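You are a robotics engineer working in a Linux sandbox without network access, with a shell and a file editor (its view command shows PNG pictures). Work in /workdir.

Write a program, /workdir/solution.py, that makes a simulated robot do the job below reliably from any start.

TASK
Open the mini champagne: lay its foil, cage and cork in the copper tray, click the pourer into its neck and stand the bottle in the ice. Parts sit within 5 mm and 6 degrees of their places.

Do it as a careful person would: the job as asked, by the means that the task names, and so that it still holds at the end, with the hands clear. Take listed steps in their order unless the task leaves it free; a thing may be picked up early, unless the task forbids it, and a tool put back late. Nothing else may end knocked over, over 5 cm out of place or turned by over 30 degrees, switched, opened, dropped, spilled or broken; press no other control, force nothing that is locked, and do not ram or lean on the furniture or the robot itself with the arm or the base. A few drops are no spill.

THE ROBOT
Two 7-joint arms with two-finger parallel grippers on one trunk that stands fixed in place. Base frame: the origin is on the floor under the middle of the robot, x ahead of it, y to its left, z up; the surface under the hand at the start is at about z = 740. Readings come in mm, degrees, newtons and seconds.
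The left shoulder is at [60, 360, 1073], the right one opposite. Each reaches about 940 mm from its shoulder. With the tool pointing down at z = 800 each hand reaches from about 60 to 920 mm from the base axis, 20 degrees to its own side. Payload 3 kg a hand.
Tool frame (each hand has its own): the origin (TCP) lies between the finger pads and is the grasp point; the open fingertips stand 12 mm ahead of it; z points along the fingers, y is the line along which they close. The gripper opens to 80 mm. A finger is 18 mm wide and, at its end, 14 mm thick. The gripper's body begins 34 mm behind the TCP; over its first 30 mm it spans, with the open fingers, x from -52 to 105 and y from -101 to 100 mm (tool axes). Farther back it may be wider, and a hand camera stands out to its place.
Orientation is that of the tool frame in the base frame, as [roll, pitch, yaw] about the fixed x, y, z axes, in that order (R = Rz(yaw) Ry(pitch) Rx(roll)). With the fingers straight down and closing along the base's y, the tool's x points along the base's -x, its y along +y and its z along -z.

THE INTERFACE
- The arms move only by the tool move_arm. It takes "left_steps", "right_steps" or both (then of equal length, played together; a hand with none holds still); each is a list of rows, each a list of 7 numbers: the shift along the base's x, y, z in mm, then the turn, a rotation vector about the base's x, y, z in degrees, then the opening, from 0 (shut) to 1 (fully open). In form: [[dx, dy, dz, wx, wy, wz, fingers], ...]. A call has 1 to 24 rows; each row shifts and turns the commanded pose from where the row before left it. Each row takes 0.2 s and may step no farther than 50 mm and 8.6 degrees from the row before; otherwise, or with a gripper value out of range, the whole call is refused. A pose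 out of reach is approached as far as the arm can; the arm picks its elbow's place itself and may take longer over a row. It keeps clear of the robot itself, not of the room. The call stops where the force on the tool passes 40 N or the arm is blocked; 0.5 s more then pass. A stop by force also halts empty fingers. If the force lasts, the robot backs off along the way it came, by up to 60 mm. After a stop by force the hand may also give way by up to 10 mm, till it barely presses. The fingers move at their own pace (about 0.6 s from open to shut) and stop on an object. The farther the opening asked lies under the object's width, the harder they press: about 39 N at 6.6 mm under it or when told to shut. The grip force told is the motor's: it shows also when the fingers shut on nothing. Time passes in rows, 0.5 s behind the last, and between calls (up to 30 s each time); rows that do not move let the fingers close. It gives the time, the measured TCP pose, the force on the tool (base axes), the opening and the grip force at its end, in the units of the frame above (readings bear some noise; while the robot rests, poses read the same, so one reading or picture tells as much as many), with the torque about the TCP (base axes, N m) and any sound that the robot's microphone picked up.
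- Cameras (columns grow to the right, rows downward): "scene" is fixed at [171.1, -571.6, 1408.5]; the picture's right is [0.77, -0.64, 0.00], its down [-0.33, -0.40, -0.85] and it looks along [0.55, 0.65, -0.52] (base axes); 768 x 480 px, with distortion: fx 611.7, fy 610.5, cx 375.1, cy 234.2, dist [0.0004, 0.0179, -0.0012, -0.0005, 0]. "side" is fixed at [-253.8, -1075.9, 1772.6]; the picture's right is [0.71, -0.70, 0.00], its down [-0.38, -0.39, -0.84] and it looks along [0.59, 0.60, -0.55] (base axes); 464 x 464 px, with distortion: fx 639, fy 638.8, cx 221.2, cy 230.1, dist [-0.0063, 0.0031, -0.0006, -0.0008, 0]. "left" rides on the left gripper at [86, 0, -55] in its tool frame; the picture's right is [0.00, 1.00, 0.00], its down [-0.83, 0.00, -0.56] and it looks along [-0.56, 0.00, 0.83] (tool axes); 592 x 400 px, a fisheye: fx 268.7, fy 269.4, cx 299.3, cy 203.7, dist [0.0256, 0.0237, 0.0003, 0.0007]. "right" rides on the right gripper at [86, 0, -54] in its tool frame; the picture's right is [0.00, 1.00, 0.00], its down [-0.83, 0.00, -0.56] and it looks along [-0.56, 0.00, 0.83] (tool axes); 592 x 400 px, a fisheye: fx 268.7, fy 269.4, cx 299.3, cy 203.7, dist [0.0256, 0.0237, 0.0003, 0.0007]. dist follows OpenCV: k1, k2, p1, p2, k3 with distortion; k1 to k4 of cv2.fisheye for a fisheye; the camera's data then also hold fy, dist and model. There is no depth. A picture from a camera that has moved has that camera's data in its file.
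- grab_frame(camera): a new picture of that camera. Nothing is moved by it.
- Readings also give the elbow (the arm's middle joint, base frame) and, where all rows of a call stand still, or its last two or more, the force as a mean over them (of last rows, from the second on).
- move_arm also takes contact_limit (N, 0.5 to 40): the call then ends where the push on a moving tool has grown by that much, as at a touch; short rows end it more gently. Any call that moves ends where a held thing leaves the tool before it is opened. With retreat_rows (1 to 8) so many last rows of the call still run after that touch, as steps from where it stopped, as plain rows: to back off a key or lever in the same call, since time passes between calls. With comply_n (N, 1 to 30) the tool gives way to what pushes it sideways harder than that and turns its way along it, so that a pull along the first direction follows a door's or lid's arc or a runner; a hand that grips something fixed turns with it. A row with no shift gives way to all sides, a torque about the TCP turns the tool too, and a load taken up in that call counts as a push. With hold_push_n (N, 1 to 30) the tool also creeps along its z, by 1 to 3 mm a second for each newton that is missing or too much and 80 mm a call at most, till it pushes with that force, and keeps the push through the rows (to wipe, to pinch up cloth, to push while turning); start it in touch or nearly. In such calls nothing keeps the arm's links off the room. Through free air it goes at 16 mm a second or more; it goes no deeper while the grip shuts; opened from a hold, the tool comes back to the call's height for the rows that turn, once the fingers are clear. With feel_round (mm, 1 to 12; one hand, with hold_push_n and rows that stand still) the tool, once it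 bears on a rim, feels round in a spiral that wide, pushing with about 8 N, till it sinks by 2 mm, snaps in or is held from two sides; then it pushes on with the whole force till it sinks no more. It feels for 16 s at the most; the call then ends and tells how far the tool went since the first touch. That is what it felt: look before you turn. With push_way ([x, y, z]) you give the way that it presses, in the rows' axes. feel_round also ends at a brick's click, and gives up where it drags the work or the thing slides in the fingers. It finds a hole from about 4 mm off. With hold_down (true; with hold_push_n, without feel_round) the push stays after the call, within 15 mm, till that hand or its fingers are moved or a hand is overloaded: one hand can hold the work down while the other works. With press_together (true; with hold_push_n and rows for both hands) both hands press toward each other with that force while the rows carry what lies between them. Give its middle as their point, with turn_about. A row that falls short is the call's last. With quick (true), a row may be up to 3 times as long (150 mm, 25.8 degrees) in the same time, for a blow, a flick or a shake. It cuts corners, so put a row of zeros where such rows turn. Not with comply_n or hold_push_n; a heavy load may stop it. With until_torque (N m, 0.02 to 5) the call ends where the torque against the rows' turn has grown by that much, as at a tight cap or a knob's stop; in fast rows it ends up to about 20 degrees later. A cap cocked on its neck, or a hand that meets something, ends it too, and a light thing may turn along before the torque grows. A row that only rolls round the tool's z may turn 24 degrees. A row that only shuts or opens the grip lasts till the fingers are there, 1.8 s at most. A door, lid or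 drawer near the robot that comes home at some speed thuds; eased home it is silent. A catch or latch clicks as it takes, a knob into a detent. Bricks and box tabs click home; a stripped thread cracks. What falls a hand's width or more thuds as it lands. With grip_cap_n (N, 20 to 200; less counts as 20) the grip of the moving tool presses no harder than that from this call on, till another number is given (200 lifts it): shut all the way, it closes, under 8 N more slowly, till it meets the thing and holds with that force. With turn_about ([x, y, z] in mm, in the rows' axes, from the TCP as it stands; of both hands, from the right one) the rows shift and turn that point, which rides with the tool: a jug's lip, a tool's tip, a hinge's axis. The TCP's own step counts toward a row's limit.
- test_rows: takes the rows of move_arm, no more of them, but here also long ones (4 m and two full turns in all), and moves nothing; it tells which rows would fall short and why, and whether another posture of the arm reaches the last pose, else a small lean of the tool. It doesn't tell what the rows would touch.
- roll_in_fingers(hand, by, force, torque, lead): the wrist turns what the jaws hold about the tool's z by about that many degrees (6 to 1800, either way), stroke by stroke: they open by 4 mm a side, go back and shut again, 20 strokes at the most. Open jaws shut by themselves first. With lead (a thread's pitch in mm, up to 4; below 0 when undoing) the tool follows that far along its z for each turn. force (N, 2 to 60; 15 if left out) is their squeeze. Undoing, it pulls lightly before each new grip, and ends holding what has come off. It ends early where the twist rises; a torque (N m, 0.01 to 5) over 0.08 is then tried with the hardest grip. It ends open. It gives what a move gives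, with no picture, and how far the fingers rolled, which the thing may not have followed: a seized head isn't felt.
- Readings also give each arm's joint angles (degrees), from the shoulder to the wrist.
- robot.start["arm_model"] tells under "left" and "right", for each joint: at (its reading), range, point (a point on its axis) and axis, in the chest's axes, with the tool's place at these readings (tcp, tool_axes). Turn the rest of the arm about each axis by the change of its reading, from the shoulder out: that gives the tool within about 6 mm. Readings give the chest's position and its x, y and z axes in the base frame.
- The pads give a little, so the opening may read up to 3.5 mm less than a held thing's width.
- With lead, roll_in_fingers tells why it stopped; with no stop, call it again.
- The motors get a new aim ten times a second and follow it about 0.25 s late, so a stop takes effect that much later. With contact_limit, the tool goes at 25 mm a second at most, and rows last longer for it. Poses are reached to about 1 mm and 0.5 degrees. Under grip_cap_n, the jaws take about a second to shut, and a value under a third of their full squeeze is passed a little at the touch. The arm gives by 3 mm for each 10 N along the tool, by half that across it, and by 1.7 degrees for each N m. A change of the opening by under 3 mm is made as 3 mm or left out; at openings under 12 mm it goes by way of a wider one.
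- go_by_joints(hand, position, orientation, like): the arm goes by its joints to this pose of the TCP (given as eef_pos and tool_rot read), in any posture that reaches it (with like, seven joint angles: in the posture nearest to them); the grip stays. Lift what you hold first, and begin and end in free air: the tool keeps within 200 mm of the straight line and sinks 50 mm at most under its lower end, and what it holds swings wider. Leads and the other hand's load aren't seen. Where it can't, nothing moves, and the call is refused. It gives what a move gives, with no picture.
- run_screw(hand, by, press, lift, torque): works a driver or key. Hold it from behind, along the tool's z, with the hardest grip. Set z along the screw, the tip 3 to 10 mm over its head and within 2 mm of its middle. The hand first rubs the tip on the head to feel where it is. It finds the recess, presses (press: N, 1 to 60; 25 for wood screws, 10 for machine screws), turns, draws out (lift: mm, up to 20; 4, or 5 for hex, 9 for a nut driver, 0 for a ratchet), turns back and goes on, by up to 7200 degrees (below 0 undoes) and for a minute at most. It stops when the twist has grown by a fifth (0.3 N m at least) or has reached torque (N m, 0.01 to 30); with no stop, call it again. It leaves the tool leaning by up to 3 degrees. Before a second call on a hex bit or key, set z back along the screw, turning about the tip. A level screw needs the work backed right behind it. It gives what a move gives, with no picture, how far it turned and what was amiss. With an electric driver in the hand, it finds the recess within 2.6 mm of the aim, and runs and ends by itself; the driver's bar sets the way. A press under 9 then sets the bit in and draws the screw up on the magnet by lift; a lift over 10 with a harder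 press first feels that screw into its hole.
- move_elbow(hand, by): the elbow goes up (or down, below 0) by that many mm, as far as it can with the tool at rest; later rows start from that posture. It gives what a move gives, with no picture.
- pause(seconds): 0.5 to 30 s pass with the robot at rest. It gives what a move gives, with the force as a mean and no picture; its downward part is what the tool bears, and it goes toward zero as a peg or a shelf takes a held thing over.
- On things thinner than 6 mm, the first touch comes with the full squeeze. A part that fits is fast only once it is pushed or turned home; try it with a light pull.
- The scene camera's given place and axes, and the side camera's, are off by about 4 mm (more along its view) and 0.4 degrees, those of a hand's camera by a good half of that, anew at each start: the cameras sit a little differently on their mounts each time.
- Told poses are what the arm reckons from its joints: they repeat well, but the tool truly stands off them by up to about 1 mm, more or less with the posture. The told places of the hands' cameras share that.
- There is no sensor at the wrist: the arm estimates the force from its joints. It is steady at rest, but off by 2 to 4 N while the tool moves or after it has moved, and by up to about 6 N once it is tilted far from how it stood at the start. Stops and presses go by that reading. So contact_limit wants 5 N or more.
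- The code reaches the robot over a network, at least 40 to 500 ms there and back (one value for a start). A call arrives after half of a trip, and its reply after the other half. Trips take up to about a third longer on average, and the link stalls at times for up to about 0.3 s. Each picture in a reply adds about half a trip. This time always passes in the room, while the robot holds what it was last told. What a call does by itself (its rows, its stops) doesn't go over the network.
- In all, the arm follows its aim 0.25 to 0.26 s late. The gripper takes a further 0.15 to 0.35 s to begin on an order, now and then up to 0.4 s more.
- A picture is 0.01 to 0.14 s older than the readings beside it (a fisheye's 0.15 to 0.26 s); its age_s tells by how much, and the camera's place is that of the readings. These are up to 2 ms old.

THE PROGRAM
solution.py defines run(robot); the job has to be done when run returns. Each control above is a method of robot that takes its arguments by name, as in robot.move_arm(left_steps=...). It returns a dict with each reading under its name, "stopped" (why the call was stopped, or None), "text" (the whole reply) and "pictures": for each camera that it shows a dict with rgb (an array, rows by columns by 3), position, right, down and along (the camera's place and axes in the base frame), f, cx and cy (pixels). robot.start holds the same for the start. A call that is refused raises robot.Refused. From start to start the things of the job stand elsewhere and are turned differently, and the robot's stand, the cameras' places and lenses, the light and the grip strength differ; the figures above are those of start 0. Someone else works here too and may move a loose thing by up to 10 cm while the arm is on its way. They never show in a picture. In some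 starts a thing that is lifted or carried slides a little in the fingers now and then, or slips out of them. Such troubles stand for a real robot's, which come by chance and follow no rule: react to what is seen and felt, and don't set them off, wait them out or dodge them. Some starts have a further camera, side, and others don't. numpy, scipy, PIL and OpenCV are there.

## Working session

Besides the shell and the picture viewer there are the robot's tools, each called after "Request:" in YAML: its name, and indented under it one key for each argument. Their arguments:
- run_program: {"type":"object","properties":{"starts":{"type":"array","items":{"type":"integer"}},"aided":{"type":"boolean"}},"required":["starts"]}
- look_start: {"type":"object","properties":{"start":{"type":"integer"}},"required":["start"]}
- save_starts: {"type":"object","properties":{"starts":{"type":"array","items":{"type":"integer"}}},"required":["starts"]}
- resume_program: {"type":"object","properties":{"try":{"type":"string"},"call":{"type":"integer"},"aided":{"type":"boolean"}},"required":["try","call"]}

Start 0 reads:
time: 0.0
left_eef_pos: [583.6, 294.8, 1178.8]
left_tool_rot: [-180.0, 0.0, 179.9]
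left_force: [0.0, 0.0, 0.0]
left_moment: [0.0, 0.0, 0.0]
left_width: 79.9
left_grip_force: 0.0
left_joint angles: [4.3, -6.4, 2.7, 110.0, 0.3, 76.3, 6.7]
left_elbow: [106.0, 353.1, 1396.0]
right_eef_pos: [553.1, -212.5, 1104.4]
right_tool_rot: [180.0, 0.0, 179.9]
right_force: [0.0, 0.0, 0.0]
right_moment: [0.0, 0.0, 0.0]
right_width: 79.9
right_grip_force: 0.0
right_joint angles: [10.7, -7.1, 5.8, 121.7, 0.7, 65.3, 16.2]
right_elbow: [100.1, -344.1, 1397.1]
chest position: [-0.0, -0.0, 1073.0]
chest axes: [[1.0, 0.0, 0.0], [0.0, 1.0, 0.0], [0.0, 0.0, 1.0]]
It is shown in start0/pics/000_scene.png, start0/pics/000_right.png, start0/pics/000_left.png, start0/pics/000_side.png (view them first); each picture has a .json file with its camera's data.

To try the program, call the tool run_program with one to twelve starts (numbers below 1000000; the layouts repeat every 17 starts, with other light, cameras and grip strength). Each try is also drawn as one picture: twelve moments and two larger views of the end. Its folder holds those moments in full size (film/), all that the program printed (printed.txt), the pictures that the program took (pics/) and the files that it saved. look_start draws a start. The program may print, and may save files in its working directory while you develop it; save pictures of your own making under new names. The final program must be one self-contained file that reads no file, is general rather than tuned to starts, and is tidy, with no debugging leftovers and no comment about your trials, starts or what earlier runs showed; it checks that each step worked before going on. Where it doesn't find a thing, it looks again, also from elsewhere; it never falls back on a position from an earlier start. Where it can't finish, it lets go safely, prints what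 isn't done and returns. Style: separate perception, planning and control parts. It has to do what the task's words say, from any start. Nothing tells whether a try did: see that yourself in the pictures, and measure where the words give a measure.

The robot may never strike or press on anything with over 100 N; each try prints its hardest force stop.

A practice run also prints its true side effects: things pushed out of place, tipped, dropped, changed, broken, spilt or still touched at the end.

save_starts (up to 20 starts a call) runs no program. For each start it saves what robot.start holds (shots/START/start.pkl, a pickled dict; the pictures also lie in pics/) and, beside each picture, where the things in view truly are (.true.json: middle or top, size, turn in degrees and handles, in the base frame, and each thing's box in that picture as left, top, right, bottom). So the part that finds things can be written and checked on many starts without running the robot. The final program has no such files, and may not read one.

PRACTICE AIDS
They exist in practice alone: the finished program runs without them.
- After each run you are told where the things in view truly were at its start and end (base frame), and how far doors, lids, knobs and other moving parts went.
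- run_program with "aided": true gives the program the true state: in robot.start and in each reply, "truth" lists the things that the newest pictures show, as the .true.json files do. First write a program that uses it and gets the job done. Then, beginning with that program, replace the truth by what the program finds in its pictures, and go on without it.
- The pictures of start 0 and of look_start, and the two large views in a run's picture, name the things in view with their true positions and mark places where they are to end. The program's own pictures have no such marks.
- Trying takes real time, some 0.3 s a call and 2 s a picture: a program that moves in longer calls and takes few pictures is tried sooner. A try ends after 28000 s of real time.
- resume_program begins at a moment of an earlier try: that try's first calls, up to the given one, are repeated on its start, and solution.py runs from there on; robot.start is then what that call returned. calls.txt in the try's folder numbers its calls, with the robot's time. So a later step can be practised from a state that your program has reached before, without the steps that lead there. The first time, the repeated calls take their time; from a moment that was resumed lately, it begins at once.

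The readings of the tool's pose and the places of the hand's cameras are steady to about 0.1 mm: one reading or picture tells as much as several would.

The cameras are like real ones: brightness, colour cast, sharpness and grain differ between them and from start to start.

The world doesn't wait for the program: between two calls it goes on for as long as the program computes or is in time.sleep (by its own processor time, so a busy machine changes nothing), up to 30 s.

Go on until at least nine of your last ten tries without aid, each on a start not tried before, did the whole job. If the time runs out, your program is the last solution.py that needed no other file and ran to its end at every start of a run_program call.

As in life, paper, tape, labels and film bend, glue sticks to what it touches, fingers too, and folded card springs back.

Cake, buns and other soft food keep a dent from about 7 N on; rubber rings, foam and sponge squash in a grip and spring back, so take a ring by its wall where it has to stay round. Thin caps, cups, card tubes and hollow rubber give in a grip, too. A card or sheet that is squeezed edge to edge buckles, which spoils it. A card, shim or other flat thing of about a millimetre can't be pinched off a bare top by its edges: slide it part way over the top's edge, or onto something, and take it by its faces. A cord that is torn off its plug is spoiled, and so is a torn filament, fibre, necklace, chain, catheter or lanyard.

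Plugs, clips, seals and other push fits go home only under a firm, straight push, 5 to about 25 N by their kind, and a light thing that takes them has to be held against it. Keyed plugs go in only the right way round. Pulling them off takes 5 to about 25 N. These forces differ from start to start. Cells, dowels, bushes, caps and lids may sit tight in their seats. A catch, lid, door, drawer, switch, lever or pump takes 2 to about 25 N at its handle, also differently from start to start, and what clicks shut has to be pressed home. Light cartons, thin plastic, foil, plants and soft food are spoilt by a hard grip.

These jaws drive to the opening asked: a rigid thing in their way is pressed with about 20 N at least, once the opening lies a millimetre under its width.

```bash
cd /workdir; ls -laR . | head -50; nproc; free -g; python3 -V; python3 -c "import cv2, scipy, numpy; print(cv2.__version__, scipy.__version__, numpy.__version__)"; pip list 2>/dev/null
```

```text
.:
total 16
drwxr-xr-x  4 agent agent 4096 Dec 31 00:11 .
drwxr-xr-x 22 root  root  4096 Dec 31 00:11 ..
drwxr-xr-x  2 agent agent 4096 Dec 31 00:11 pics
drwxr-xr-x  3 agent agent 4096 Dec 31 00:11 start0

./pics:
total 8
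drwxr-xr-x 2 agent agent 4096 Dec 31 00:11 .
drwxr-xr-x 4 agent agent 4096 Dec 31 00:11 ..

./start0:
total 12
drwxr-xr-x 3 agent agent 4096 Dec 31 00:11 .
drwxr-xr-x 4 agent agent 4096 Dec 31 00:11 ..
drwxr-xr-x 2 agent agent 4096 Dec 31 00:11 pics

./start0/pics:
total 1412
drwxr-xr-x 2 agent agent   4096 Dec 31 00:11 .
drwxr-xr-x 3 agent agent   4096 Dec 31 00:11 ..
-rw-r--r-- 1 agent agent    270 Jan  1  1970 000_left.json
-rw-r--r-- 1 agent agent 298623 Jan  1  1970 000_left.png
-rw-r--r-- 1 agent agent    269 Jan  1  1970 000_right.json
-rw-r--r-- 1 agent agent 326923 Jan  1  1970 000_right.png
-rw-r--r-- 1 agent agent    276 Jan  1  1970 000_scene.json
-rw-r--r-- 1 agent agent 518496 Jan  1  1970 000_scene.png
-rw-r--r-- 1 agent agent    277 Jan  1  1970 000_side.json
-rw-r--r-- 1 agent agent 274185 Jan  1  1970 000_side.png
2
               total        used        free      shared  buff/cache   available
Mem:               3           0           3           0           0           3
Swap:              0           0           0
Python 3.13.15
4.12.0 1.16.1 2.3.5
```

View /workdir/start0/pics/000_scene.png

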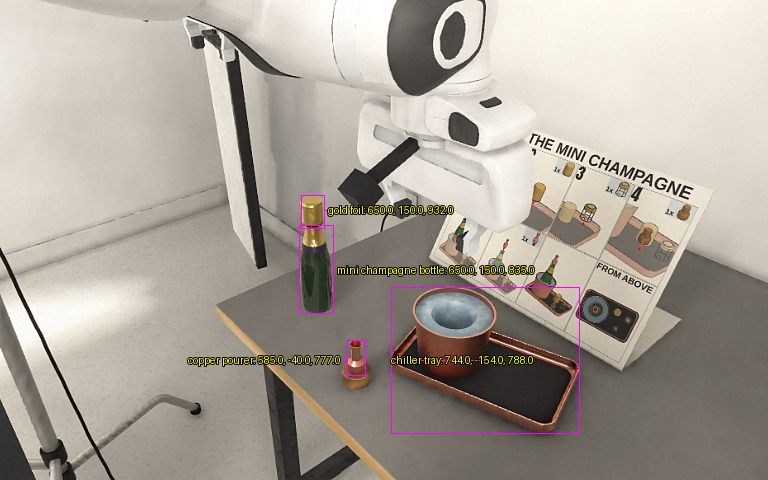

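View /workdir/start0/pics/000_right.png

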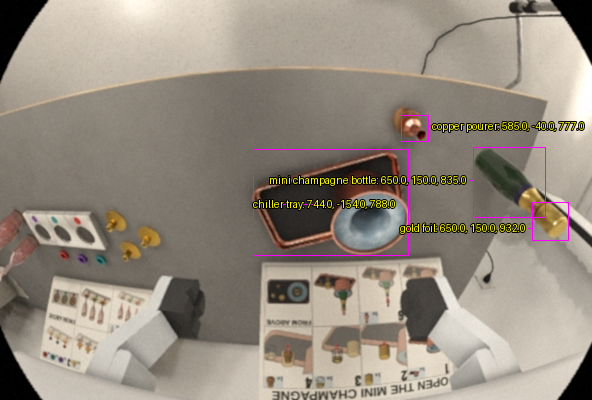

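View /workdir/start0/pics/000_left.png

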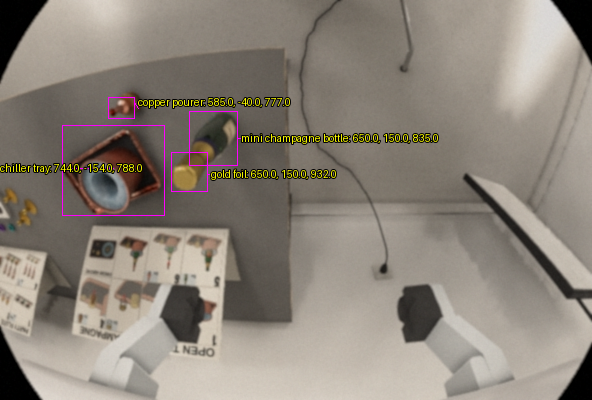

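View /workdir/start0/pics/000_side.png

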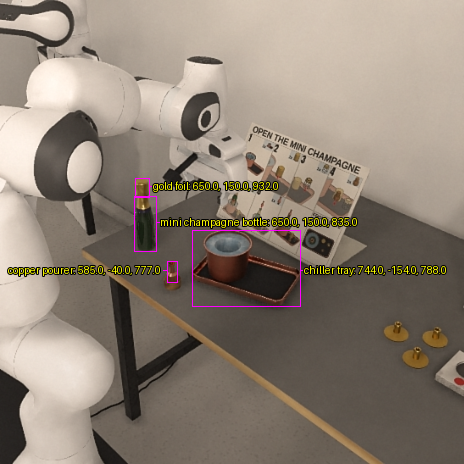

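Request:
save_starts:
  starts: [0,1,2,3,4,5,6,7,8,9,10,11,12,13,14,15,16]

```text
shots/0: start.pkl, pics/000_scene.true.json, pics/000_right.true.json, pics/000_left.true.json, pics/000_side.true.json
shots/1: start.pkl, pics/000_scene.true.json, pics/000_right.true.json, pics/000_left.true.json, pics/000_side.true.json
shots/2: start.pkl, pics/000_scene.true.json, pics/000_right.true.json, pics/000_left.true.json, pics/000_side.true.json
shots/3: start.pkl, pics/000_scene.true.json, pics/000_right.true.json, pics/000_left.true.json, pics/000_side.true.json
shots/4: start.pkl, pics/000_scene.true.json, pics/000_right.true.json, pics/000_left.true.json, pics/000_side.true.json
shots/5: start.pkl, pics/000_scene.true.json, pics/000_right.true.json, pics/000_left.true.json, pics/000_side.true.json
shots/6: start.pkl, pics/000_scene.true.json, pics/000_right.true.json, pics/000_left.true.json, pics/000_side.true.json
shots/7: start.pkl, pics/000_scene.true.json, pics/000_right.true.json, pics/000_left.true.json, pics/000_side.true.json
shots/8: start.pkl, pics/000_scene.true.json, pics/000_right.true.json, pics/000_left.true.json, pics/000_side.true.json
shots/9: start.pkl, pics/000_scene.true.json, pics/000_right.true.json, pics/000_left.true.json, pics/000_side.true.json
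shots/10: start.pkl, pics/000_scene.true.json, pics/000_right.true.json, pics/000_left.true.json, pics/000_side.true.json
shots/11: start.pkl, pics/000_scene.true.json, pics/000_right.true.json, pics/000_left.true.json, pics/000_side.true.json
shots/12: start.pkl, pics/000_scene.true.json, pics/000_right.true.json, pics/000_left.true.json, pics/000_side.true.json
shots/13: start.pkl, pics/000_scene.true.json, pics/000_right.true.json, pics/000_left.true.json, pics/000_side.true.json
shots/14: start.pkl, pics/000_scene.true.json, pics/000_right.true.json, pics/000_left.true.json, pics/000_side.true.json
shots/15: start.pkl, pics/000_scene.true.json, pics/000_right.true.json, pics/000_left.true.json, pics/000_side.true.json
shots/16: start.pkl, pics/000_scene.true.json, pics/000_right.true.json, pics/000_left.true.json, pics/000_side.true.json
```

```bash
cd /workdir; cat start0/pics/*.json; ls -R shots | head -40; cat shots/0/pics/*.true.json
```

```text
{"position": [497.4, 295.5, 1233.6], "right": [0.0025, 1.0, -0.0002], "down": [0.8269, -0.0019, 0.5622], "along": [0.5622, -0.0016, -0.8269], "f": 268.7, "cx": 299.3, "cy": 203.7, "fy": 269.4, "dist": [0.0256, 0.0237, 0.0003, 0.0007], "model": "fisheye", "age_s": 0.189}{"position": [467.9, -213.0, 1158.7], "right": [0.0011, 1.0, -0.0006], "down": [0.827, -0.0006, 0.5622], "along": [0.5622, -0.0012, -0.827], "f": 268.7, "cx": 299.3, "cy": 203.7, "fy": 269.4, "dist": [0.0256, 0.0237, 0.0003, 0.0007], "model": "fisheye", "age_s": 0.186}{"position": [171.1, -571.6, 1408.5], "right": [0.7656, -0.6433, 0.0], "down": [-0.3338, -0.3973, -0.8549], "along": [0.5499, 0.6545, -0.5189], "f": 611.7, "cx": 375.1, "cy": 234.2, "fy": 610.5, "dist": [0.0004, 0.0179, -0.0012, -0.0005, 0], "model": "radial", "age_s": 0.047}{"position": [-253.8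, -1075.9, 1772.6], "right": [0.7121, -0.7021, 0.0], "down": [-0.384, -0.3895, -0.8371], "along": [0.5877, 0.5961, -0.547], "f": 639.0, "cx": 221.2, "cy": 230.1, "fy": 638.8, "dist": [-0.0063, 0.0031, -0.0006, -0.0008, 0], "model": "radial", "age_s": 0.068}shots:
0
1
10
11
12
13
14
15
16
2
3
4
5
6
7
8
9

shots/0:
pics
start.pkl

shots/0/pics:
000_left.json
000_left.png
000_left.true.json
000_right.json
000_right.png
000_right.true.json
000_scene.json
000_scene.png
000_scene.true.json
000_side.json
000_side.png
000_side.true.json

shots/1:
pics
start.pkl
{"time_s": 0.0, "things": [{"name": "chiller tray", "centre": [744.0, -154.0, 788.0], "size": [260.0, 150.0, 96.0], "yaw": -72.0, "tilt": 0, "foot_top_z": [740.0, 836.0], "box": [62, 125, 164, 215]}, {"name": "mini champagne bottle", "centre": [650.0, 150.0, 835.0], "size": [56.0, 56.0, 190.0], "yaw": 150.0, "tilt": 0, "foot_top_z": [740.0, 930.0], "box": [189, 111, 237, 165]}, {"name": "gold foil", "centre": [650.0, 150.0, 932.0], "size": [36.0, 36.0, 42.0], "yaw": 150.0, "tilt": 0, "foot_top_z": [910.0, 953.0], "box": [171, 152, 207, 191]}, {"name": "copper pourer", "centre": [585.0, -40.0, 777.0], "size": [27.0, 27.0, 68.0], "yaw": -90.0, "tilt": 0, "foot_top_z": [743.0, 811.0], "box": [108, 97, 134, 118]}]}{"time_s": 0.0, "things": [{"name": "chiller tray", "centre": [744.0, -154.0, 788.0], "size": [260.0, 150.0, 96.0], "yaw": -72.0, "tilt": 0, "foot_top_z": [740.0, 836.0], "box": [253, 149, 408, 255]}, {"name": "mini champagne bottle", "centre": [650.0, 150.0, 835.0], "size": [56.0, 56.0, 190.0], "yaw": 150.0, "tilt": 0, "foot_top_z": [740.0, 930.0], "box": [473, 147, 545, 217]}, {"name": "gold foil", "centre": [650.0, 150.0, 932.0], "size": [36.0, 36.0, 42.0], "yaw": 150.0, "tilt": 0, "foot_top_z": [910.0, 953.0], "box":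 [532, 202, 568, 240]}, {"name": "copper pourer", "centre": [585.0, -40.0, 777.0], "size": [27.0, 27.0, 68.0], "yaw": -90.0, "tilt": 0, "foot_top_z": [743.0, 811.0], "box": [401, 115, 428, 141]}]}{"time_s": 0.0, "things": [{"name": "chiller tray", "centre": [744.0, -154.0, 788.0], "size": [260.0, 150.0, 96.0], "yaw": -72.0, "tilt": 0, "foot_top_z": [740.0, 836.0], "box": [391, 287, 579, 433]}, {"name": "mini champagne bottle", "centre": [650.0, 150.0, 835.0], "size": [56.0, 56.0, 190.0], "yaw": 150.0, "tilt": 0, "foot_top_z": [740.0, 930.0], "box": [299, 225, 333, 313]}, {"name": "gold foil", "centre": [650.0, 150.0, 932.0], "size": [36.0, 36.0, 42.0], "yaw": 150.0, "tilt": 0, "foot_top_z": [910.0, 953.0], "box": [301, 195, 324, 228]}, {"name": "copper pourer", "centre": [585.0, -40.0, 777.0], "size": [27.0, 27.0, 68.0], "yaw": -90.0, "tilt": 0, "foot_top_z": [743.0, 811.0], "box": [347, 340, 365, 375]}]}{"time_s": 0.0, "things": [{"name": "chiller tray", "centre": [744.0, -154.0, 788.0], "size": [260.0, 150.0, 96.0], "yaw": -72.0, "tilt": 0, "foot_top_z": [740.0, 836.0], "box": [192, 230, 300, 306]}, {"name": "mini champagne bottle", "centre": [650.0, 150.0, 835.0], "size": [56.0, 56.0, 190.0], "yaw": 150.0, "tilt": 0, "foot_top_z": [740.0, 930.0], "box": [134, 196, 156, 251]}, {"name": "gold foil", "centre": [650.0, 150.0, 932.0], "size": [36.0, 36.0, 42.0], "yaw": 150.0, "tilt": 0, "foot_top_z": [910.0, 953.0], "box": [135, 178, 149, 197]}, {"name": "copper pourer", "centre": [585.0, -40.0, 777.0], "size": [27.0, 27.0, 68.0], "yaw": -90.0, "tilt": 0, "foot_top_z": [743.0, 811.0], "box": [167, 261, 177, 282]}]}
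```

```bash
cd /workdir; cat > tools_list.py <<'E'
import pickle, json, glob, numpy as np
from PIL import Image
for s in range(17):
    st = pickle.load(open(f'shots/{s}/start.pkl','rb'))
    th = {}
    for f in glob.glob(f'shots/{s}/pics/*.true.json'):
        for t in json.load(open(f))['things']:
            th[t['name']] = t
    print(s, 'L', st['left_eef_pos'], st['left_tool_rot'], 'R', st['right_eef_pos'], st['right_tool_rot'], st['chest position'], st['chest axes'][0])
    for n,t in th.items():
        print('    ', n, t['centre'], t['size'], t['yaw'], t['foot_top_z'])
    for c,p in st['pictures'].items():
        print('      cam', c, p['rgb'].shape, p['position'], p['along'], p['f'], p.get('model'))
st = pickle.load(open(f'shots/0/start.pkl','rb'))
for k,v in st.items():
    if k!='pictures': print(k, v)
print({k:(v if k!='rgb' else None) for k,v in st['pictures']['left'].items()})
E
python3 tools_list.py
```

```text
0 L [583.6, 294.8, 1178.8] [-180.0, 0.0, 179.9] R [553.1, -212.5, 1104.4] [180.0, 0.0, 179.9] [-0.0, -0.0, 1073.0] [1.0, 0.0, 0.0]
     chiller tray [744.0, -154.0, 788.0] [260.0, 150.0, 96.0] -72.0 [740.0, 836.0]
     mini champagne bottle [650.0, 150.0, 835.0] [56.0, 56.0, 190.0] 150.0 [740.0, 930.0]
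     gold foil [650.0, 150.0, 932.0] [36.0, 36.0, 42.0] 150.0 [910.0, 953.0]
     copper pourer [585.0, -40.0, 777.0] [27.0, 27.0, 68.0] -90.0 [743.0, 811.0]
      cam scene (480, 768, 3) [ 171.1 -571.6 1408.5] [ 0.5499  0.6545 -0.5189] 611.7 radial
      cam right (400, 592, 3) [ 467.9 -213.  1158.7] [ 0.5622 -0.0012 -0.827 ] 268.7 fisheye
      cam left (400, 592, 3) [ 497.4  295.5 1233.6] [ 0.5622 -0.0016 -0.8269] 268.7 fisheye
      cam side (464, 464, 3) [ -253.8 -1075.9  1772.6] [ 0.5877  0.5961 -0.547 ] 639.0 radial
1 L [542.8, 253.4, 1208.0] [180.0, 0.0, -180.0] R [537.1, -203.7, 1197.6] [180.0, 0.0, 180.0] [0.1, 0.1, 1073.1] [1.0, 0.0, 0.0]
     chiller tray [824.0, -166.0, 788.0] [260.0, 150.0, 96.0] -68.0 [740.0, 836.0]
     mini champagne bottle [768.0, 147.0, 835.0] [56.0, 56.0, 190.0] 167.0 [740.0, 930.0]
     gold foil [768.0, 147.0, 932.0] [36.0, 36.0, 42.0] 167.0 [910.0, 953.0]
     copper pourer [635.0, -90.0, 777.0] [27.0, 27.0, 68.0] -90.0 [743.0, 811.0]
      cam scene (480, 768, 3) [ 540.3 -690.9 1524. ] [ 0.3324  0.698  -0.6343] 530.6 radial
      cam right (400, 592, 3) [ 450.7 -203.9 1252. ] [ 5.639e-01 -7.000e-04 -8.259e-01] 268.7 fisheye
      cam left (400, 592, 3) [ 457.7  254.  1262.9] [ 5.634e-01 -3.000e-04 -8.262e-01] 268.7 fisheye
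      cam side (464, 464, 3) [  326.2 -1253.1  1971.8] [ 0.3206  0.7224 -0.6126] 639.0 radial
2 L [587.7, 329.9, 1179.3] [180.0, -0.1, 179.9] R [578.4, -252.7, 1166.5] [-180.0, 0.0, -180.0] [-0.1, -0.1, 1073.2] [1.0, 0.0, 0.0]
     chiller tray [766.0, -83.0, 788.0] [260.0, 150.0, 96.0] -51.0 [740.0, 836.0]
     mini champagne bottle [604.0, 144.0, 835.0] [56.0, 56.0, 190.0] 37.0 [740.0, 930.0]
     gold foil [604.0, 144.0, 932.0] [36.0, 36.0, 42.0] 37.0 [910.0, 953.0]
     copper pourer [585.0, -40.0, 777.0] [27.0, 27.0, 68.0] -90.0 [743.0, 811.0]
      cam scene (480, 768, 3) [ 959.4 -537.  1592.2] [-0.3136  0.6159 -0.7227] 457.9 radial
      cam right (400, 592, 3) [ 492.8 -252.2 1220.8] [ 5.639e-01 -3.000e-04 -8.259e-01] 268.7 fisheye
      cam left (400, 592, 3) [ 502.1  329.1 1234.3] [ 5.629e-01 -6.000e-04 -8.265e-01] 268.7 fisheye
      cam side (464, 464, 3) [ 392.4  -18.2 1835.2] [ 0.2822  0.053  -0.9579] 600.9 radial
3 L [540.6, 240.1, 1138.2] [180.0, 0.0, -179.9] R [595.7, -209.4, 1125.0] [180.0, 0.0, -180.0] [-0.1, 0.1, 1073.0] [1.0, 0.0, 0.0]
     chiller tray [751.0, -59.0, 788.0] [260.0, 150.0, 96.0] -176.0 [740.0, 836.0]
     mini champagne bottle [621.0, 134.0, 835.0] [56.0, 56.0, 190.0] -165.0 [740.0, 930.0]
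     gold foil [621.0, 134.0, 932.0] [36.0, 36.0, 42.0] -165.0 [910.0, 953.0]
     copper pourer [585.0, -40.0, 777.0] [27.0, 27.0, 68.0] -90.0 [743.0, 811.0]
      cam scene (480, 768, 3) [ 214.7 -773.8 1788.6] [ 0.41    0.634  -0.6557] 654.2 radial
      cam right (400, 592, 3) [ 509.8 -209.1 1179.5] [ 5.625e-01  7.000e-04 -8.268e-01] 268.7 fisheye
      cam left (400, 592, 3) [ 455.3  240.1 1193.4] [ 0.5623  0.0014 -0.827 ] 268.7 fisheye
      cam side (464, 464, 3) [1054.  -488.7 1558.2] [-0.4169  0.5633 -0.7134] 469.1 radial
4 L [446.1, 286.0, 1146.3] [-180.0, -0.1, 180.0] R [501.9, -154.5, 1132.8] [-180.0, -0.1, -180.0] [-0.0, -0.0, 1072.9] [1.0, 0.0, 0.0]
     chiller tray [819.0, -111.0, 788.0] [260.0, 150.0, 96.0] -56.0 [740.0, 836.0]
     mini champagne bottle [738.0, 188.0, 835.0] [56.0, 56.0, 190.0] 162.0 [740.0, 930.0]
     gold foil [738.0, 188.0, 932.0] [36.0, 36.0, 42.0] 162.0 [910.0, 953.0]
     copper pourer [635.0, 10.0, 777.0] [27.0, 27.0, 68.0] -90.0 [743.0, 811.0]
      cam scene (480, 768, 3) [ 447.2  528.3 1641.4] [ 0.3679 -0.5355 -0.7602] 654.2 radial
      cam right (400, 592, 3) [ 416.4 -155.1 1187.1] [ 5.602e-01 -6.000e-04 -8.284e-01] 268.7 fisheye
      cam left (400, 592, 3) [ 360.   286.8 1201.7] [ 5.595e-01 -7.000e-04 -8.288e-01] 268.7 fisheye
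      cam side (464, 464, 3) [ 200.5  971.1 2194.2] [ 0.3672 -0.5486 -0.7511] 639.0 radial
5 L [542.2, 234.7, 1100.6] [-179.8, 0.0, -179.8] R [554.0, -299.5, 1127.6] [-180.0, 0.0, -180.0] [-0.1, 0.1, 1072.9] [1.0, 0.0, 0.0]
     chiller tray [584.0, -57.0, 788.0] [260.0, 150.0, 96.0] -167.0 [740.0, 836.0]
     mini champagne bottle [317.0, -6.0, 835.0] [56.0, 56.0, 190.0] 121.0 [740.0, 930.0]
     gold foil [317.0, -6.0, 932.0] [36.0, 36.0, 42.0] 121.0 [910.0, 953.0]
     copper pourer [540.0, -215.0, 777.0] [27.0, 27.0, 68.0] 0.0 [743.0, 811.0]
     bottle leaflet [560.0, 235.0, 873.0] [420.0, 193.0, 265.0] -11.0 [740.0, 1005.0]
      cam scene (480, 768, 3) [ 929.3 -468.3 1525.6] [-0.5147  0.5343 -0.6705] 520.6 radial
      cam right (400, 592, 3) [ 468.6 -300.  1181.8] [ 5.617e-01 -2.000e-04 -8.274e-01] 268.7 fisheye
      cam left (400, 592, 3) [ 455.8  235.  1155.6] [ 5.618e-01  1.000e-04 -8.272e-01] 268.7 fisheye
      cam side (464, 464, 3) [1065.9  198.4 1525.6] [-0.6892 -0.2764 -0.6698] 500.7 radial
6 L [508.7, 187.7, 1129.6] [-179.9, 0.1, -179.9] R [562.7, -220.5, 1163.3] [180.0, 0.1, -179.9] [-0.1, 0.1, 1073.1] [1.0, 0.0, 0.0]
     chiller tray [784.0, -140.0, 788.0] [260.0, 150.0, 96.0] -111.0 [740.0, 836.0]
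     mini champagne bottle [729.0, 165.0, 835.0] [56.0, 56.0, 190.0] -103.0 [740.0, 930.0]
     gold foil [729.0, 165.0, 932.0] [36.0, 36.0, 42.0] -103.0 [910.0, 953.0]
     copper pourer [635.0, -90.0, 777.0] [27.0, 27.0, 68.0] -90.0 [743.0, 811.0]
      cam scene (480, 768, 3) [  546.8 -1012.7  1719. ] [ 0.2282  0.7687 -0.5976] 654.2 radial
      cam right (400, 592, 3) [ 476.7 -221.3 1217.8] [ 0.5625  0.0021 -0.8268] 268.7 fisheye
      cam left (400, 592, 3) [ 422.9  188.6 1184.7] [ 0.5623  0.0018 -0.8269] 268.7 fisheye
      cam side (464, 464, 3) [  398.3 -1723.5  2250.7] [ 0.1992  0.7815 -0.5912] 639.0 radial
7 L [493.3, 150.4, 1129.5] [180.0, 0.0, 180.0] R [459.0, -296.8, 1146.5] [180.0, 0.1, 180.0] [-0.1, -0.0, 1073.2] [1.0, 0.0, 0.0]
     chiller tray [873.0, -170.0, 788.0] [260.0, 150.0, 96.0] 61.0 [740.0, 836.0]
     mini champagne bottle [709.0, 62.0, 835.0] [56.0, 56.0, 190.0] -32.0 [740.0, 930.0]
     gold foil [709.0, 62.0, 932.0] [36.0, 36.0, 42.0] -32.0 [910.0, 953.0]
     copper pourer [685.0, -140.0, 777.0] [27.0, 27.0, 68.0] -90.0 [743.0, 811.0]
      cam scene (480, 768, 3) [ 779.3  485.4 1651. ] [-0.0323 -0.6725 -0.7394] 654.2 radial
      cam right (400, 592, 3) [ 374.  -296.6 1200.5] [ 5.638e-01  5.000e-04 -8.259e-01] 268.7 fisheye
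      cam left (400, 592, 3) [ 407.1  149.8 1184.3] [ 0.563   0.0009 -0.8265] 268.7 fisheye
      cam side (464, 464, 3) [ 386.7 -493.1 1650.9] [ 0.3885  0.5079 -0.7689] 427.4 radial
8 L [492.3, 189.9, 1142.0] [180.0, 0.0, -179.9] R [530.4, -280.5, 1100.1] [180.0, 0.0, -180.0] [0.0, 0.0, 1073.2] [1.0, 0.0, 0.0]
     chiller tray [777.0, -132.0, 788.0] [260.0, 150.0, 96.0] -87.0 [740.0, 836.0]
     mini champagne bottle [620.0, 41.0, 835.0] [56.0, 56.0, 190.0] 2.0 [740.0, 930.0]
     gold foil [620.0, 41.0, 932.0] [36.0, 36.0, 42.0] 2.0 [910.0, 953.0]
     copper pourer [585.0, -40.0, 777.0] [27.0, 27.0, 68.0] -90.0 [743.0, 811.0]
      cam scene (480, 768, 3) [ 625.7  667.  1463.7] [ 0.0994 -0.8222 -0.5604] 654.2 radial
      cam right (400, 592, 3) [ 445.2 -280.3 1154.4] [ 5.636e-01  2.000e-04 -8.261e-01] 268.7 fisheye
      cam left (400, 592, 3) [ 406.3  189.1 1196.8] [ 0.5633  0.0012 -0.8262] 268.7 fisheye
      cam side (464, 464, 3) [   14.3 -1705.2  2121.7] [ 0.3037  0.7723 -0.558 ] 639.0 radial
9 L [482.8, 262.3, 1175.5] [179.9, 0.0, 180.0] R [611.3, -181.5, 1110.3] [-180.0, 0.0, 180.0] [-0.0, 0.1, 1073.0] [1.0, 0.0, 0.0]
     chiller tray [798.0, -129.0, 788.0] [260.0, 150.0, 96.0] -9.0 [740.0, 836.0]
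     mini champagne bottle [761.0, 172.0, 835.0] [56.0, 56.0, 190.0] -91.0 [740.0, 930.0]
     gold foil [761.0, 172.0, 932.0] [36.0, 36.0, 42.0] -91.0 [910.0, 953.0]
     copper pourer [635.0, 10.0, 777.0] [27.0, 27.0, 68.0] -90.0 [743.0, 811.0]
      cam scene (480, 768, 3) [ 760.9  687.4 1541.8] [-0.0641 -0.756  -0.6514] 654.2 radial
      cam right (400, 592, 3) [ 525.3 -180.8 1164.8] [ 0.5616 -0.0016 -0.8274] 268.7 fisheye
      cam left (400, 592, 3) [ 397.9  261.7 1230.6] [ 0.5622  0.     -0.827 ] 268.7 fisheye
      cam side (464, 464, 3) [ 772.6 -920.4 1762.7] [-0.0082  0.7661 -0.6426] 639.0 radial
10 L [488.6, 246.3, 1154.0] [180.0, 0.0, 180.0] R [543.6, -269.3, 1175.7] [180.0, -0.1, -180.0] [-0.0, -0.0, 1073.2] [1.0, 0.0, 0.0]
     chiller tray [733.0, -139.0, 788.0] [260.0, 150.0, 96.0] -72.0 [740.0, 836.0]
     mini champagne bottle [714.0, 91.0, 835.0] [56.0, 56.0, 190.0] 119.0 [740.0, 930.0]
     gold foil [714.0, 91.0, 932.0] [36.0, 36.0, 42.0] 119.0 [910.0, 953.0]
     copper pourer [585.0, -40.0, 777.0] [27.0, 27.0, 68.0] -90.0 [743.0, 811.0]
      cam scene (480, 768, 3) [ 391.   636.9 1383. ] [ 0.3756 -0.7968 -0.4733] 654.2 radial
      cam right (400, 592, 3) [ 457.4 -269.8 1230.2] [ 5.613e-01  3.000e-04 -8.276e-01] 268.7 fisheye
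      cam left (400, 592, 3) [ 403.1  247.  1208.7] [ 5.623e-01 -1.000e-04 -8.270e-01] 268.7 fisheye
      cam side (464, 464, 3) [  -8.2 -776.6 1547.4] [ 0.5569  0.6518 -0.5147] 639.0 radial
11 L [479.8, 239.3, 1174.3] [-179.9, 0.0, 179.9] R [517.4, -204.8, 1135.6] [180.0, 0.0, -180.0] [-0.0, 0.1, 1072.9] [1.0, 0.0, 0.0]
     chiller tray [766.0, -71.0, 788.0] [260.0, 150.0, 96.0] -95.0 [740.0, 836.0]
     mini champagne bottle [669.0, 194.0, 835.0] [56.0, 56.0, 190.0] -52.0 [740.0, 930.0]
     gold foil [669.0, 194.0, 932.0] [36.0, 36.0, 42.0] -52.0 [910.0, 953.0]
     copper pourer [585.0, -40.0, 777.0] [27.0, 27.0, 68.0] -90.0 [743.0, 811.0]
      cam scene (480, 768, 3) [ 389.2  842.  1794.4] [ 0.2722 -0.6558 -0.7042] 654.2 radial
      cam right (400, 592, 3) [ 430.8 -204.7 1190. ] [ 5.615e-01  5.000e-04 -8.275e-01] 268.7 fisheye
      cam left (400, 592, 3) [ 394.5  239.9 1229.2] [ 0.5616 -0.0011 -0.8274] 268.7 fisheye
      cam side (464, 464, 3) [1116.8 -439.1 1559.7] [-0.4952  0.5304 -0.6881] 482.5 radial
12 L [608.3, 217.4, 1114.9] [180.0, 0.0, -180.0] R [502.4, -321.0, 1208.1] [180.0, 0.0, 179.9] [0.0, -0.1, 1072.9] [1.0, 0.0, 0.0]
     chiller tray [777.0, -208.0, 788.0] [260.0, 150.0, 96.0] -3.0 [740.0, 836.0]
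     mini champagne bottle [662.0, 100.0, 835.0] [56.0, 56.0, 190.0] 125.0 [740.0, 930.0]
     gold foil [662.0, 100.0, 932.0] [36.0, 36.0, 42.0] 125.0 [910.0, 953.0]
     copper pourer [635.0, -90.0, 777.0] [27.0, 27.0, 68.0] -90.0 [743.0, 811.0]
      cam scene (480, 768, 3) [ 698.7  663.4 1473.1] [-0.0104 -0.8179 -0.5753] 654.2 radial
      cam right (400, 592, 3) [ 416.6 -321.8 1262.6] [ 5.634e-01  3.000e-04 -8.262e-01] 268.7 fisheye
      cam left (400, 592, 3) [ 522.7  218.3 1169.8] [ 0.5635  0.     -0.8261] 268.7 fisheye
      cam side (464, 464, 3) [ 485.4 -724.4 1473.1] [ 0.2652  0.7703 -0.5798] 443.2 radial
13 L [630.6, 214.0, 1136.1] [179.9, 0.0, -180.0] R [456.5, -242.7, 1104.8] [-179.9, 0.0, 179.9] [0.0, -0.1, 1072.9] [1.0, 0.0, 0.0]
     chiller tray [821.0, -152.0, 788.0] [260.0, 150.0, 96.0] 88.0 [740.0, 836.0]
     mini champagne bottle [774.0, 129.0, 835.0] [56.0, 56.0, 190.0] -166.0 [740.0, 930.0]
     gold foil [774.0, 129.0, 932.0] [36.0, 36.0, 42.0] -166.0 [910.0, 953.0]
     copper pourer [685.0, -90.0, 777.0] [27.0, 27.0, 68.0] -90.0 [743.0, 811.0]
      cam scene (480, 768, 3) [ 386.9 -502.4 1589.6] [ 0.3919  0.5893 -0.7065] 571.9 radial
      cam right (400, 592, 3) [ 370.2 -242.5 1159.1] [ 0.5623 -0.0011 -0.8269] 268.7 fisheye
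      cam left (400, 592, 3) [ 545.4  214.  1191. ] [ 0.5613  0.0019 -0.8276] 268.7 fisheye
      cam side (464, 464, 3) [  82.3 -927.  2127.6] [ 0.403   0.5754 -0.7117] 639.0 radial
14 L [525.4, 153.2, 1157.0] [-180.0, 0.0, 180.0] R [539.6, -253.8, 1162.7] [180.0, 0.0, -180.0] [0.1, -0.1, 1073.1] [1.0, 0.0, 0.0]
     chiller tray [798.0, -154.0, 788.0] [260.0, 150.0, 96.0] -82.0 [740.0, 836.0]
     mini champagne bottle [730.0, 74.0, 835.0] [56.0, 56.0, 190.0] -167.0 [740.0, 930.0]
     gold foil [730.0, 74.0, 932.0] [36.0, 36.0, 42.0] -167.0 [910.0, 953.0]
     copper pourer [585.0, -40.0, 777.0] [27.0, 27.0, 68.0] -90.0 [743.0, 811.0]
      cam scene (480, 768, 3) [ 348.3  549.8 1385.4] [ 0.4614 -0.7331 -0.4998] 654.2 radial
      cam right (400, 592, 3) [ 454.7 -253.6 1217.1] [ 5.611e-01 -6.000e-04 -8.278e-01] 268.7 fisheye
      cam left (400, 592, 3) [ 439.2  152.7 1211.8] [ 5.614e-01 -5.000e-04 -8.275e-01] 268.7 fisheye
      cam side (464, 464, 3) [ 531.2 -765.  1385.4] [ 0.2696  0.8302 -0.488 ] 563.5 radial
15 L [549.2, 243.2, 1130.0] [-180.0, 0.0, -180.0] R [626.8, -202.9, 1166.9] [180.0, 0.0, -180.0] [0.0, 0.1, 1073.1] [1.0, 0.0, 0.0]
     chiller tray [795.0, -60.0, 788.0] [260.0, 150.0, 96.0] 107.0 [740.0, 836.0]
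     mini champagne bottle [686.0, 188.0, 835.0] [56.0, 56.0, 190.0] -129.0 [740.0, 930.0]
     gold foil [686.0, 188.0, 932.0] [36.0, 36.0, 42.0] -129.0 [910.0, 953.0]
     copper pourer [585.0, -40.0, 777.0] [27.0, 27.0, 68.0] -90.0 [743.0, 811.0]
      cam scene (480, 768, 3) [1037.4  655.2 1472.7] [-0.3733 -0.7467 -0.5505] 654.2 radial
      cam right (400, 592, 3) [ 541.7 -202.3 1221.4] [ 0.5623  0.0011 -0.8269] 268.7 fisheye
      cam left (400, 592, 3) [ 463.6  242.5 1185. ] [ 5.625e-01  3.000e-04 -8.268e-01] 268.7 fisheye
      cam side (464, 464, 3) [ 384.8 -685.5 1472.7] [ 0.3764  0.7294 -0.5712] 445.4 radial
16 L [511.6, 189.0, 1128.5] [180.0, 0.0, 180.0] R [601.1, -298.8, 1198.8] [-179.9, 0.0, -179.9] [-0.1, -0.1, 1072.9] [1.0, 0.0, 0.0]
     chiller tray [772.0, -69.0, 788.0] [260.0, 150.0, 96.0] 58.0 [740.0, 836.0]
     mini champagne bottle [771.0, 153.0, 835.0] [56.0, 56.0, 190.0] 82.0 [740.0, 930.0]
     gold foil [771.0, 153.0, 932.0] [36.0, 36.0, 42.0] 82.0 [910.0, 953.0]
     copper pourer [585.0, -40.0, 777.0] [27.0, 27.0, 68.0] -90.0 [743.0, 811.0]
      cam scene (480, 768, 3) [1007.8 -511.3 1634.5] [-0.351   0.542  -0.7635] 491.7 radial
      cam right (400, 592, 3) [ 515.8 -298.5 1253.5] [ 0.5622  0.0009 -0.8271] 268.7 fisheye
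      cam left (400, 592, 3) [ 426.   188.5 1183.3] [ 0.5621  0.001  -0.8271] 268.7 fisheye
      cam side (464, 464, 3) [ 260.6  817.9 2213.4] [ 0.3382 -0.5057 -0.7937] 639.0 radial
stopped None
text time: 0.0
left_eef_pos: [583.6, 294.8, 1178.8]
left_tool_rot: [-180.0, 0.0, 179.9]
left_force: [0.0, 0.0, 0.0]
left_moment: [0.0, 0.0, 0.0]
left_width: 79.9
left_grip_force: 0.0
left_joint angles: [4.3, -6.4, 2.7, 110.0, 0.3, 76.3, 6.7]
left_elbow: [106.0, 353.1, 1396.0]
right_eef_pos: [553.1, -212.5, 1104.4]
right_tool_rot: [180.0, 0.0, 179.9]
right_force: [0.0, 0.0, 0.0]
right_moment: [0.0, 0.0, 0.0]
right_width: 79.9
right_grip_force: 0.0
right_joint angles: [10.7, -7.1, 5.8, 121.7, 0.7, 65.3, 16.2]
right_elbow: [100.1, -344.1, 1397.1]
chest position: [-0.0, -0.0, 1073.0]
chest axes: [[1.0, 0.0, 0.0], [0.0, 1.0, 0.0], [0.0, 0.0, 1.0]]
time 0.0
left_eef_pos [583.6, 294.8, 1178.8]
left_tool_rot [-180.0, 0.0, 179.9]
left_force [0.0, 0.0, 0.0]
left_moment [0.0, 0.0, 0.0]
left_width 79.9
left_grip_force 0.0
left_joint angles [4.3, -6.4, 2.7, 110.0, 0.3, 76.3, 6.7]
left_elbow [106.0, 353.1, 1396.0]
right_eef_pos [553.1, -212.5, 1104.4]
right_tool_rot [180.0, 0.0, 179.9]
right_force [0.0, 0.0, 0.0]
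right_moment [0.0, 0.0, 0.0]
right_width 79.9
right_grip_force 0.0
right_joint angles [10.7, -7.1, 5.8, 121.7, 0.7, 65.3, 16.2]
right_elbow [100.1, -344.1, 1397.1]
chest position [-0.0, -0.0, 1073.0]
chest axes [[1.0, 0.0, 0.0], [0.0, 1.0, 0.0], [0.0, 0.0, 1.0]]
arm_model {'left': {'at': [4.29, -6.36, 2.66, 110.01, 0.31, 76.32, 6.72], 'range': [[-164.0, 164.0], [-99.0, 99.0], [-164.0, 164.0], [6.0, 174.0], [-164.0, 164.0], [-33.0, 179.0], [-209.0, 119.0]], 'point': [[60.0, 360.0, 0.0], [60.0, 360.0, 0.0], [25.1, 362.6, 314.1], [106.5, 352.7, 323.2], [496.3, 305.3, 312.7], [496.3, 305.3, 312.7], [583.7, 294.8, 205.7]], 'axis': [[0.0, 0.0, -1.0], [0.0748, 0.9972, 0.0], [0.1104, -0.0083, -0.9939], [0.1207, 0.9927, 0.0051], [-0.9648, 0.1161, 0.2361], [0.1194, 0.9928, -0.0001], [-0.0004, 0.0002, 1.0]], 'slides': [False, False, False, False, False, False, False], 'tcp': [583.7, 294.8, 105.7], 'tool_axes': [[-1.0, 0.0023, -0.0004], [0.0023, 1.0, -0.0002], [0.0004, -0.0002, -1.0]]}, 'right': {'at': [10.68, -7.06, 5.77, 121.7, 0.73, 65.31, 16.18], 'range': [[-164.0, 164.0], [-99.0, 99.0], [-164.0, 164.0], [6.0, 174.0], [-164.0, 164.0], [-33.0, 179.0], [-209.0, 119.0]], 'point': [[60.0, -360.0, 0.0], [60.0, -360.0, 0.0], [21.8, -367.2, 313.6], [100.3, -344.0, 323.7], [468.4, -236.7, 238.4], [468.4, -236.7, 238.4], [553.0, -212.4, 131.4]], 'axis': [[0.0, 0.0, 1.0], [-0.1853, 0.9827, 0.0], [-0.1209, -0.0228, 0.9924], [-0.2824, 0.9592, -0.0124], [0.8732, 0.2517, -0.4174], [-0.2773, 0.9608, -0.0008], [0.0005, -0.0007, -1.0]], 'slides': [False, False, False, False, False, False, False], 'tcp': [553.1, -212.5, 31.4], 'tool_axes': [[-1.0, 0.0014, -0.0005], [0.0014, 1.0, -0.0007], [0.0005, -0.0007, -1.0]]}}
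{'position': array([ 497.4,  295.5, 1233.6]), 'right': array([ 2.5e-03,  1.0e+00, -2.0e-04]), 'down': array([ 0.8269, -0.0019,  0.5622]), 'along': array([ 0.5622, -0.0016, -0.8269]), 'f': 268.7, 'cx': 299.3, 'cy': 203.7, 'fy': 269.4, 'dist': array([0.0256, 0.0237, 0.0003, 0.0007]), 'model': 'fisheye', 'age_s': 0.189, 'rgb': None}
```

```bash
cd /workdir; mkdir -p view; cat > mont.py <<'E'
import sys
from PIL import Image, ImageDraw
def mont(files, out, cols=3, scale=1.0, labels=None):
    ims=[Image.open(f).convert('RGB') if isinstance(f,str) else f for f in files]
    ims=[i.resize((int(i.width*scale),int(i.height*scale)), Image.LANCZOS) for i in ims]
    w=max(i.width for i in ims); h=max(i.height for i in ims)
    rows=(len(ims)+cols-1)//cols
    M=Image.new('RGB',(w*cols,h*rows))
    for k,i in enumerate(ims):
        M.paste(i,((k%cols)*w,(k//cols)*h))
        lab = labels[k] if labels else (files[k][-30:] if isinstance(files[k],str) else str(k))
        ImageDraw.Draw(M).text(((k%cols)*w+3,(k//cols)*h+3),lab,fill=(255,0,255))
    M.save(out)
if __name__=='__main__':
    mont(sys.argv[4:], sys.argv[1], int(sys.argv[2]), float(sys.argv[3]))
E
python3 mont.py view/a.png 3 0.8 shots/{0,1,2,3,4,5,6,7,8}/pics/000_scene.png; python3 mont.py view/b.png 3 0.8 shots/{9,10,11,12,13,14,15,16}/pics/000_scene.png
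```

```text
(no output)
```

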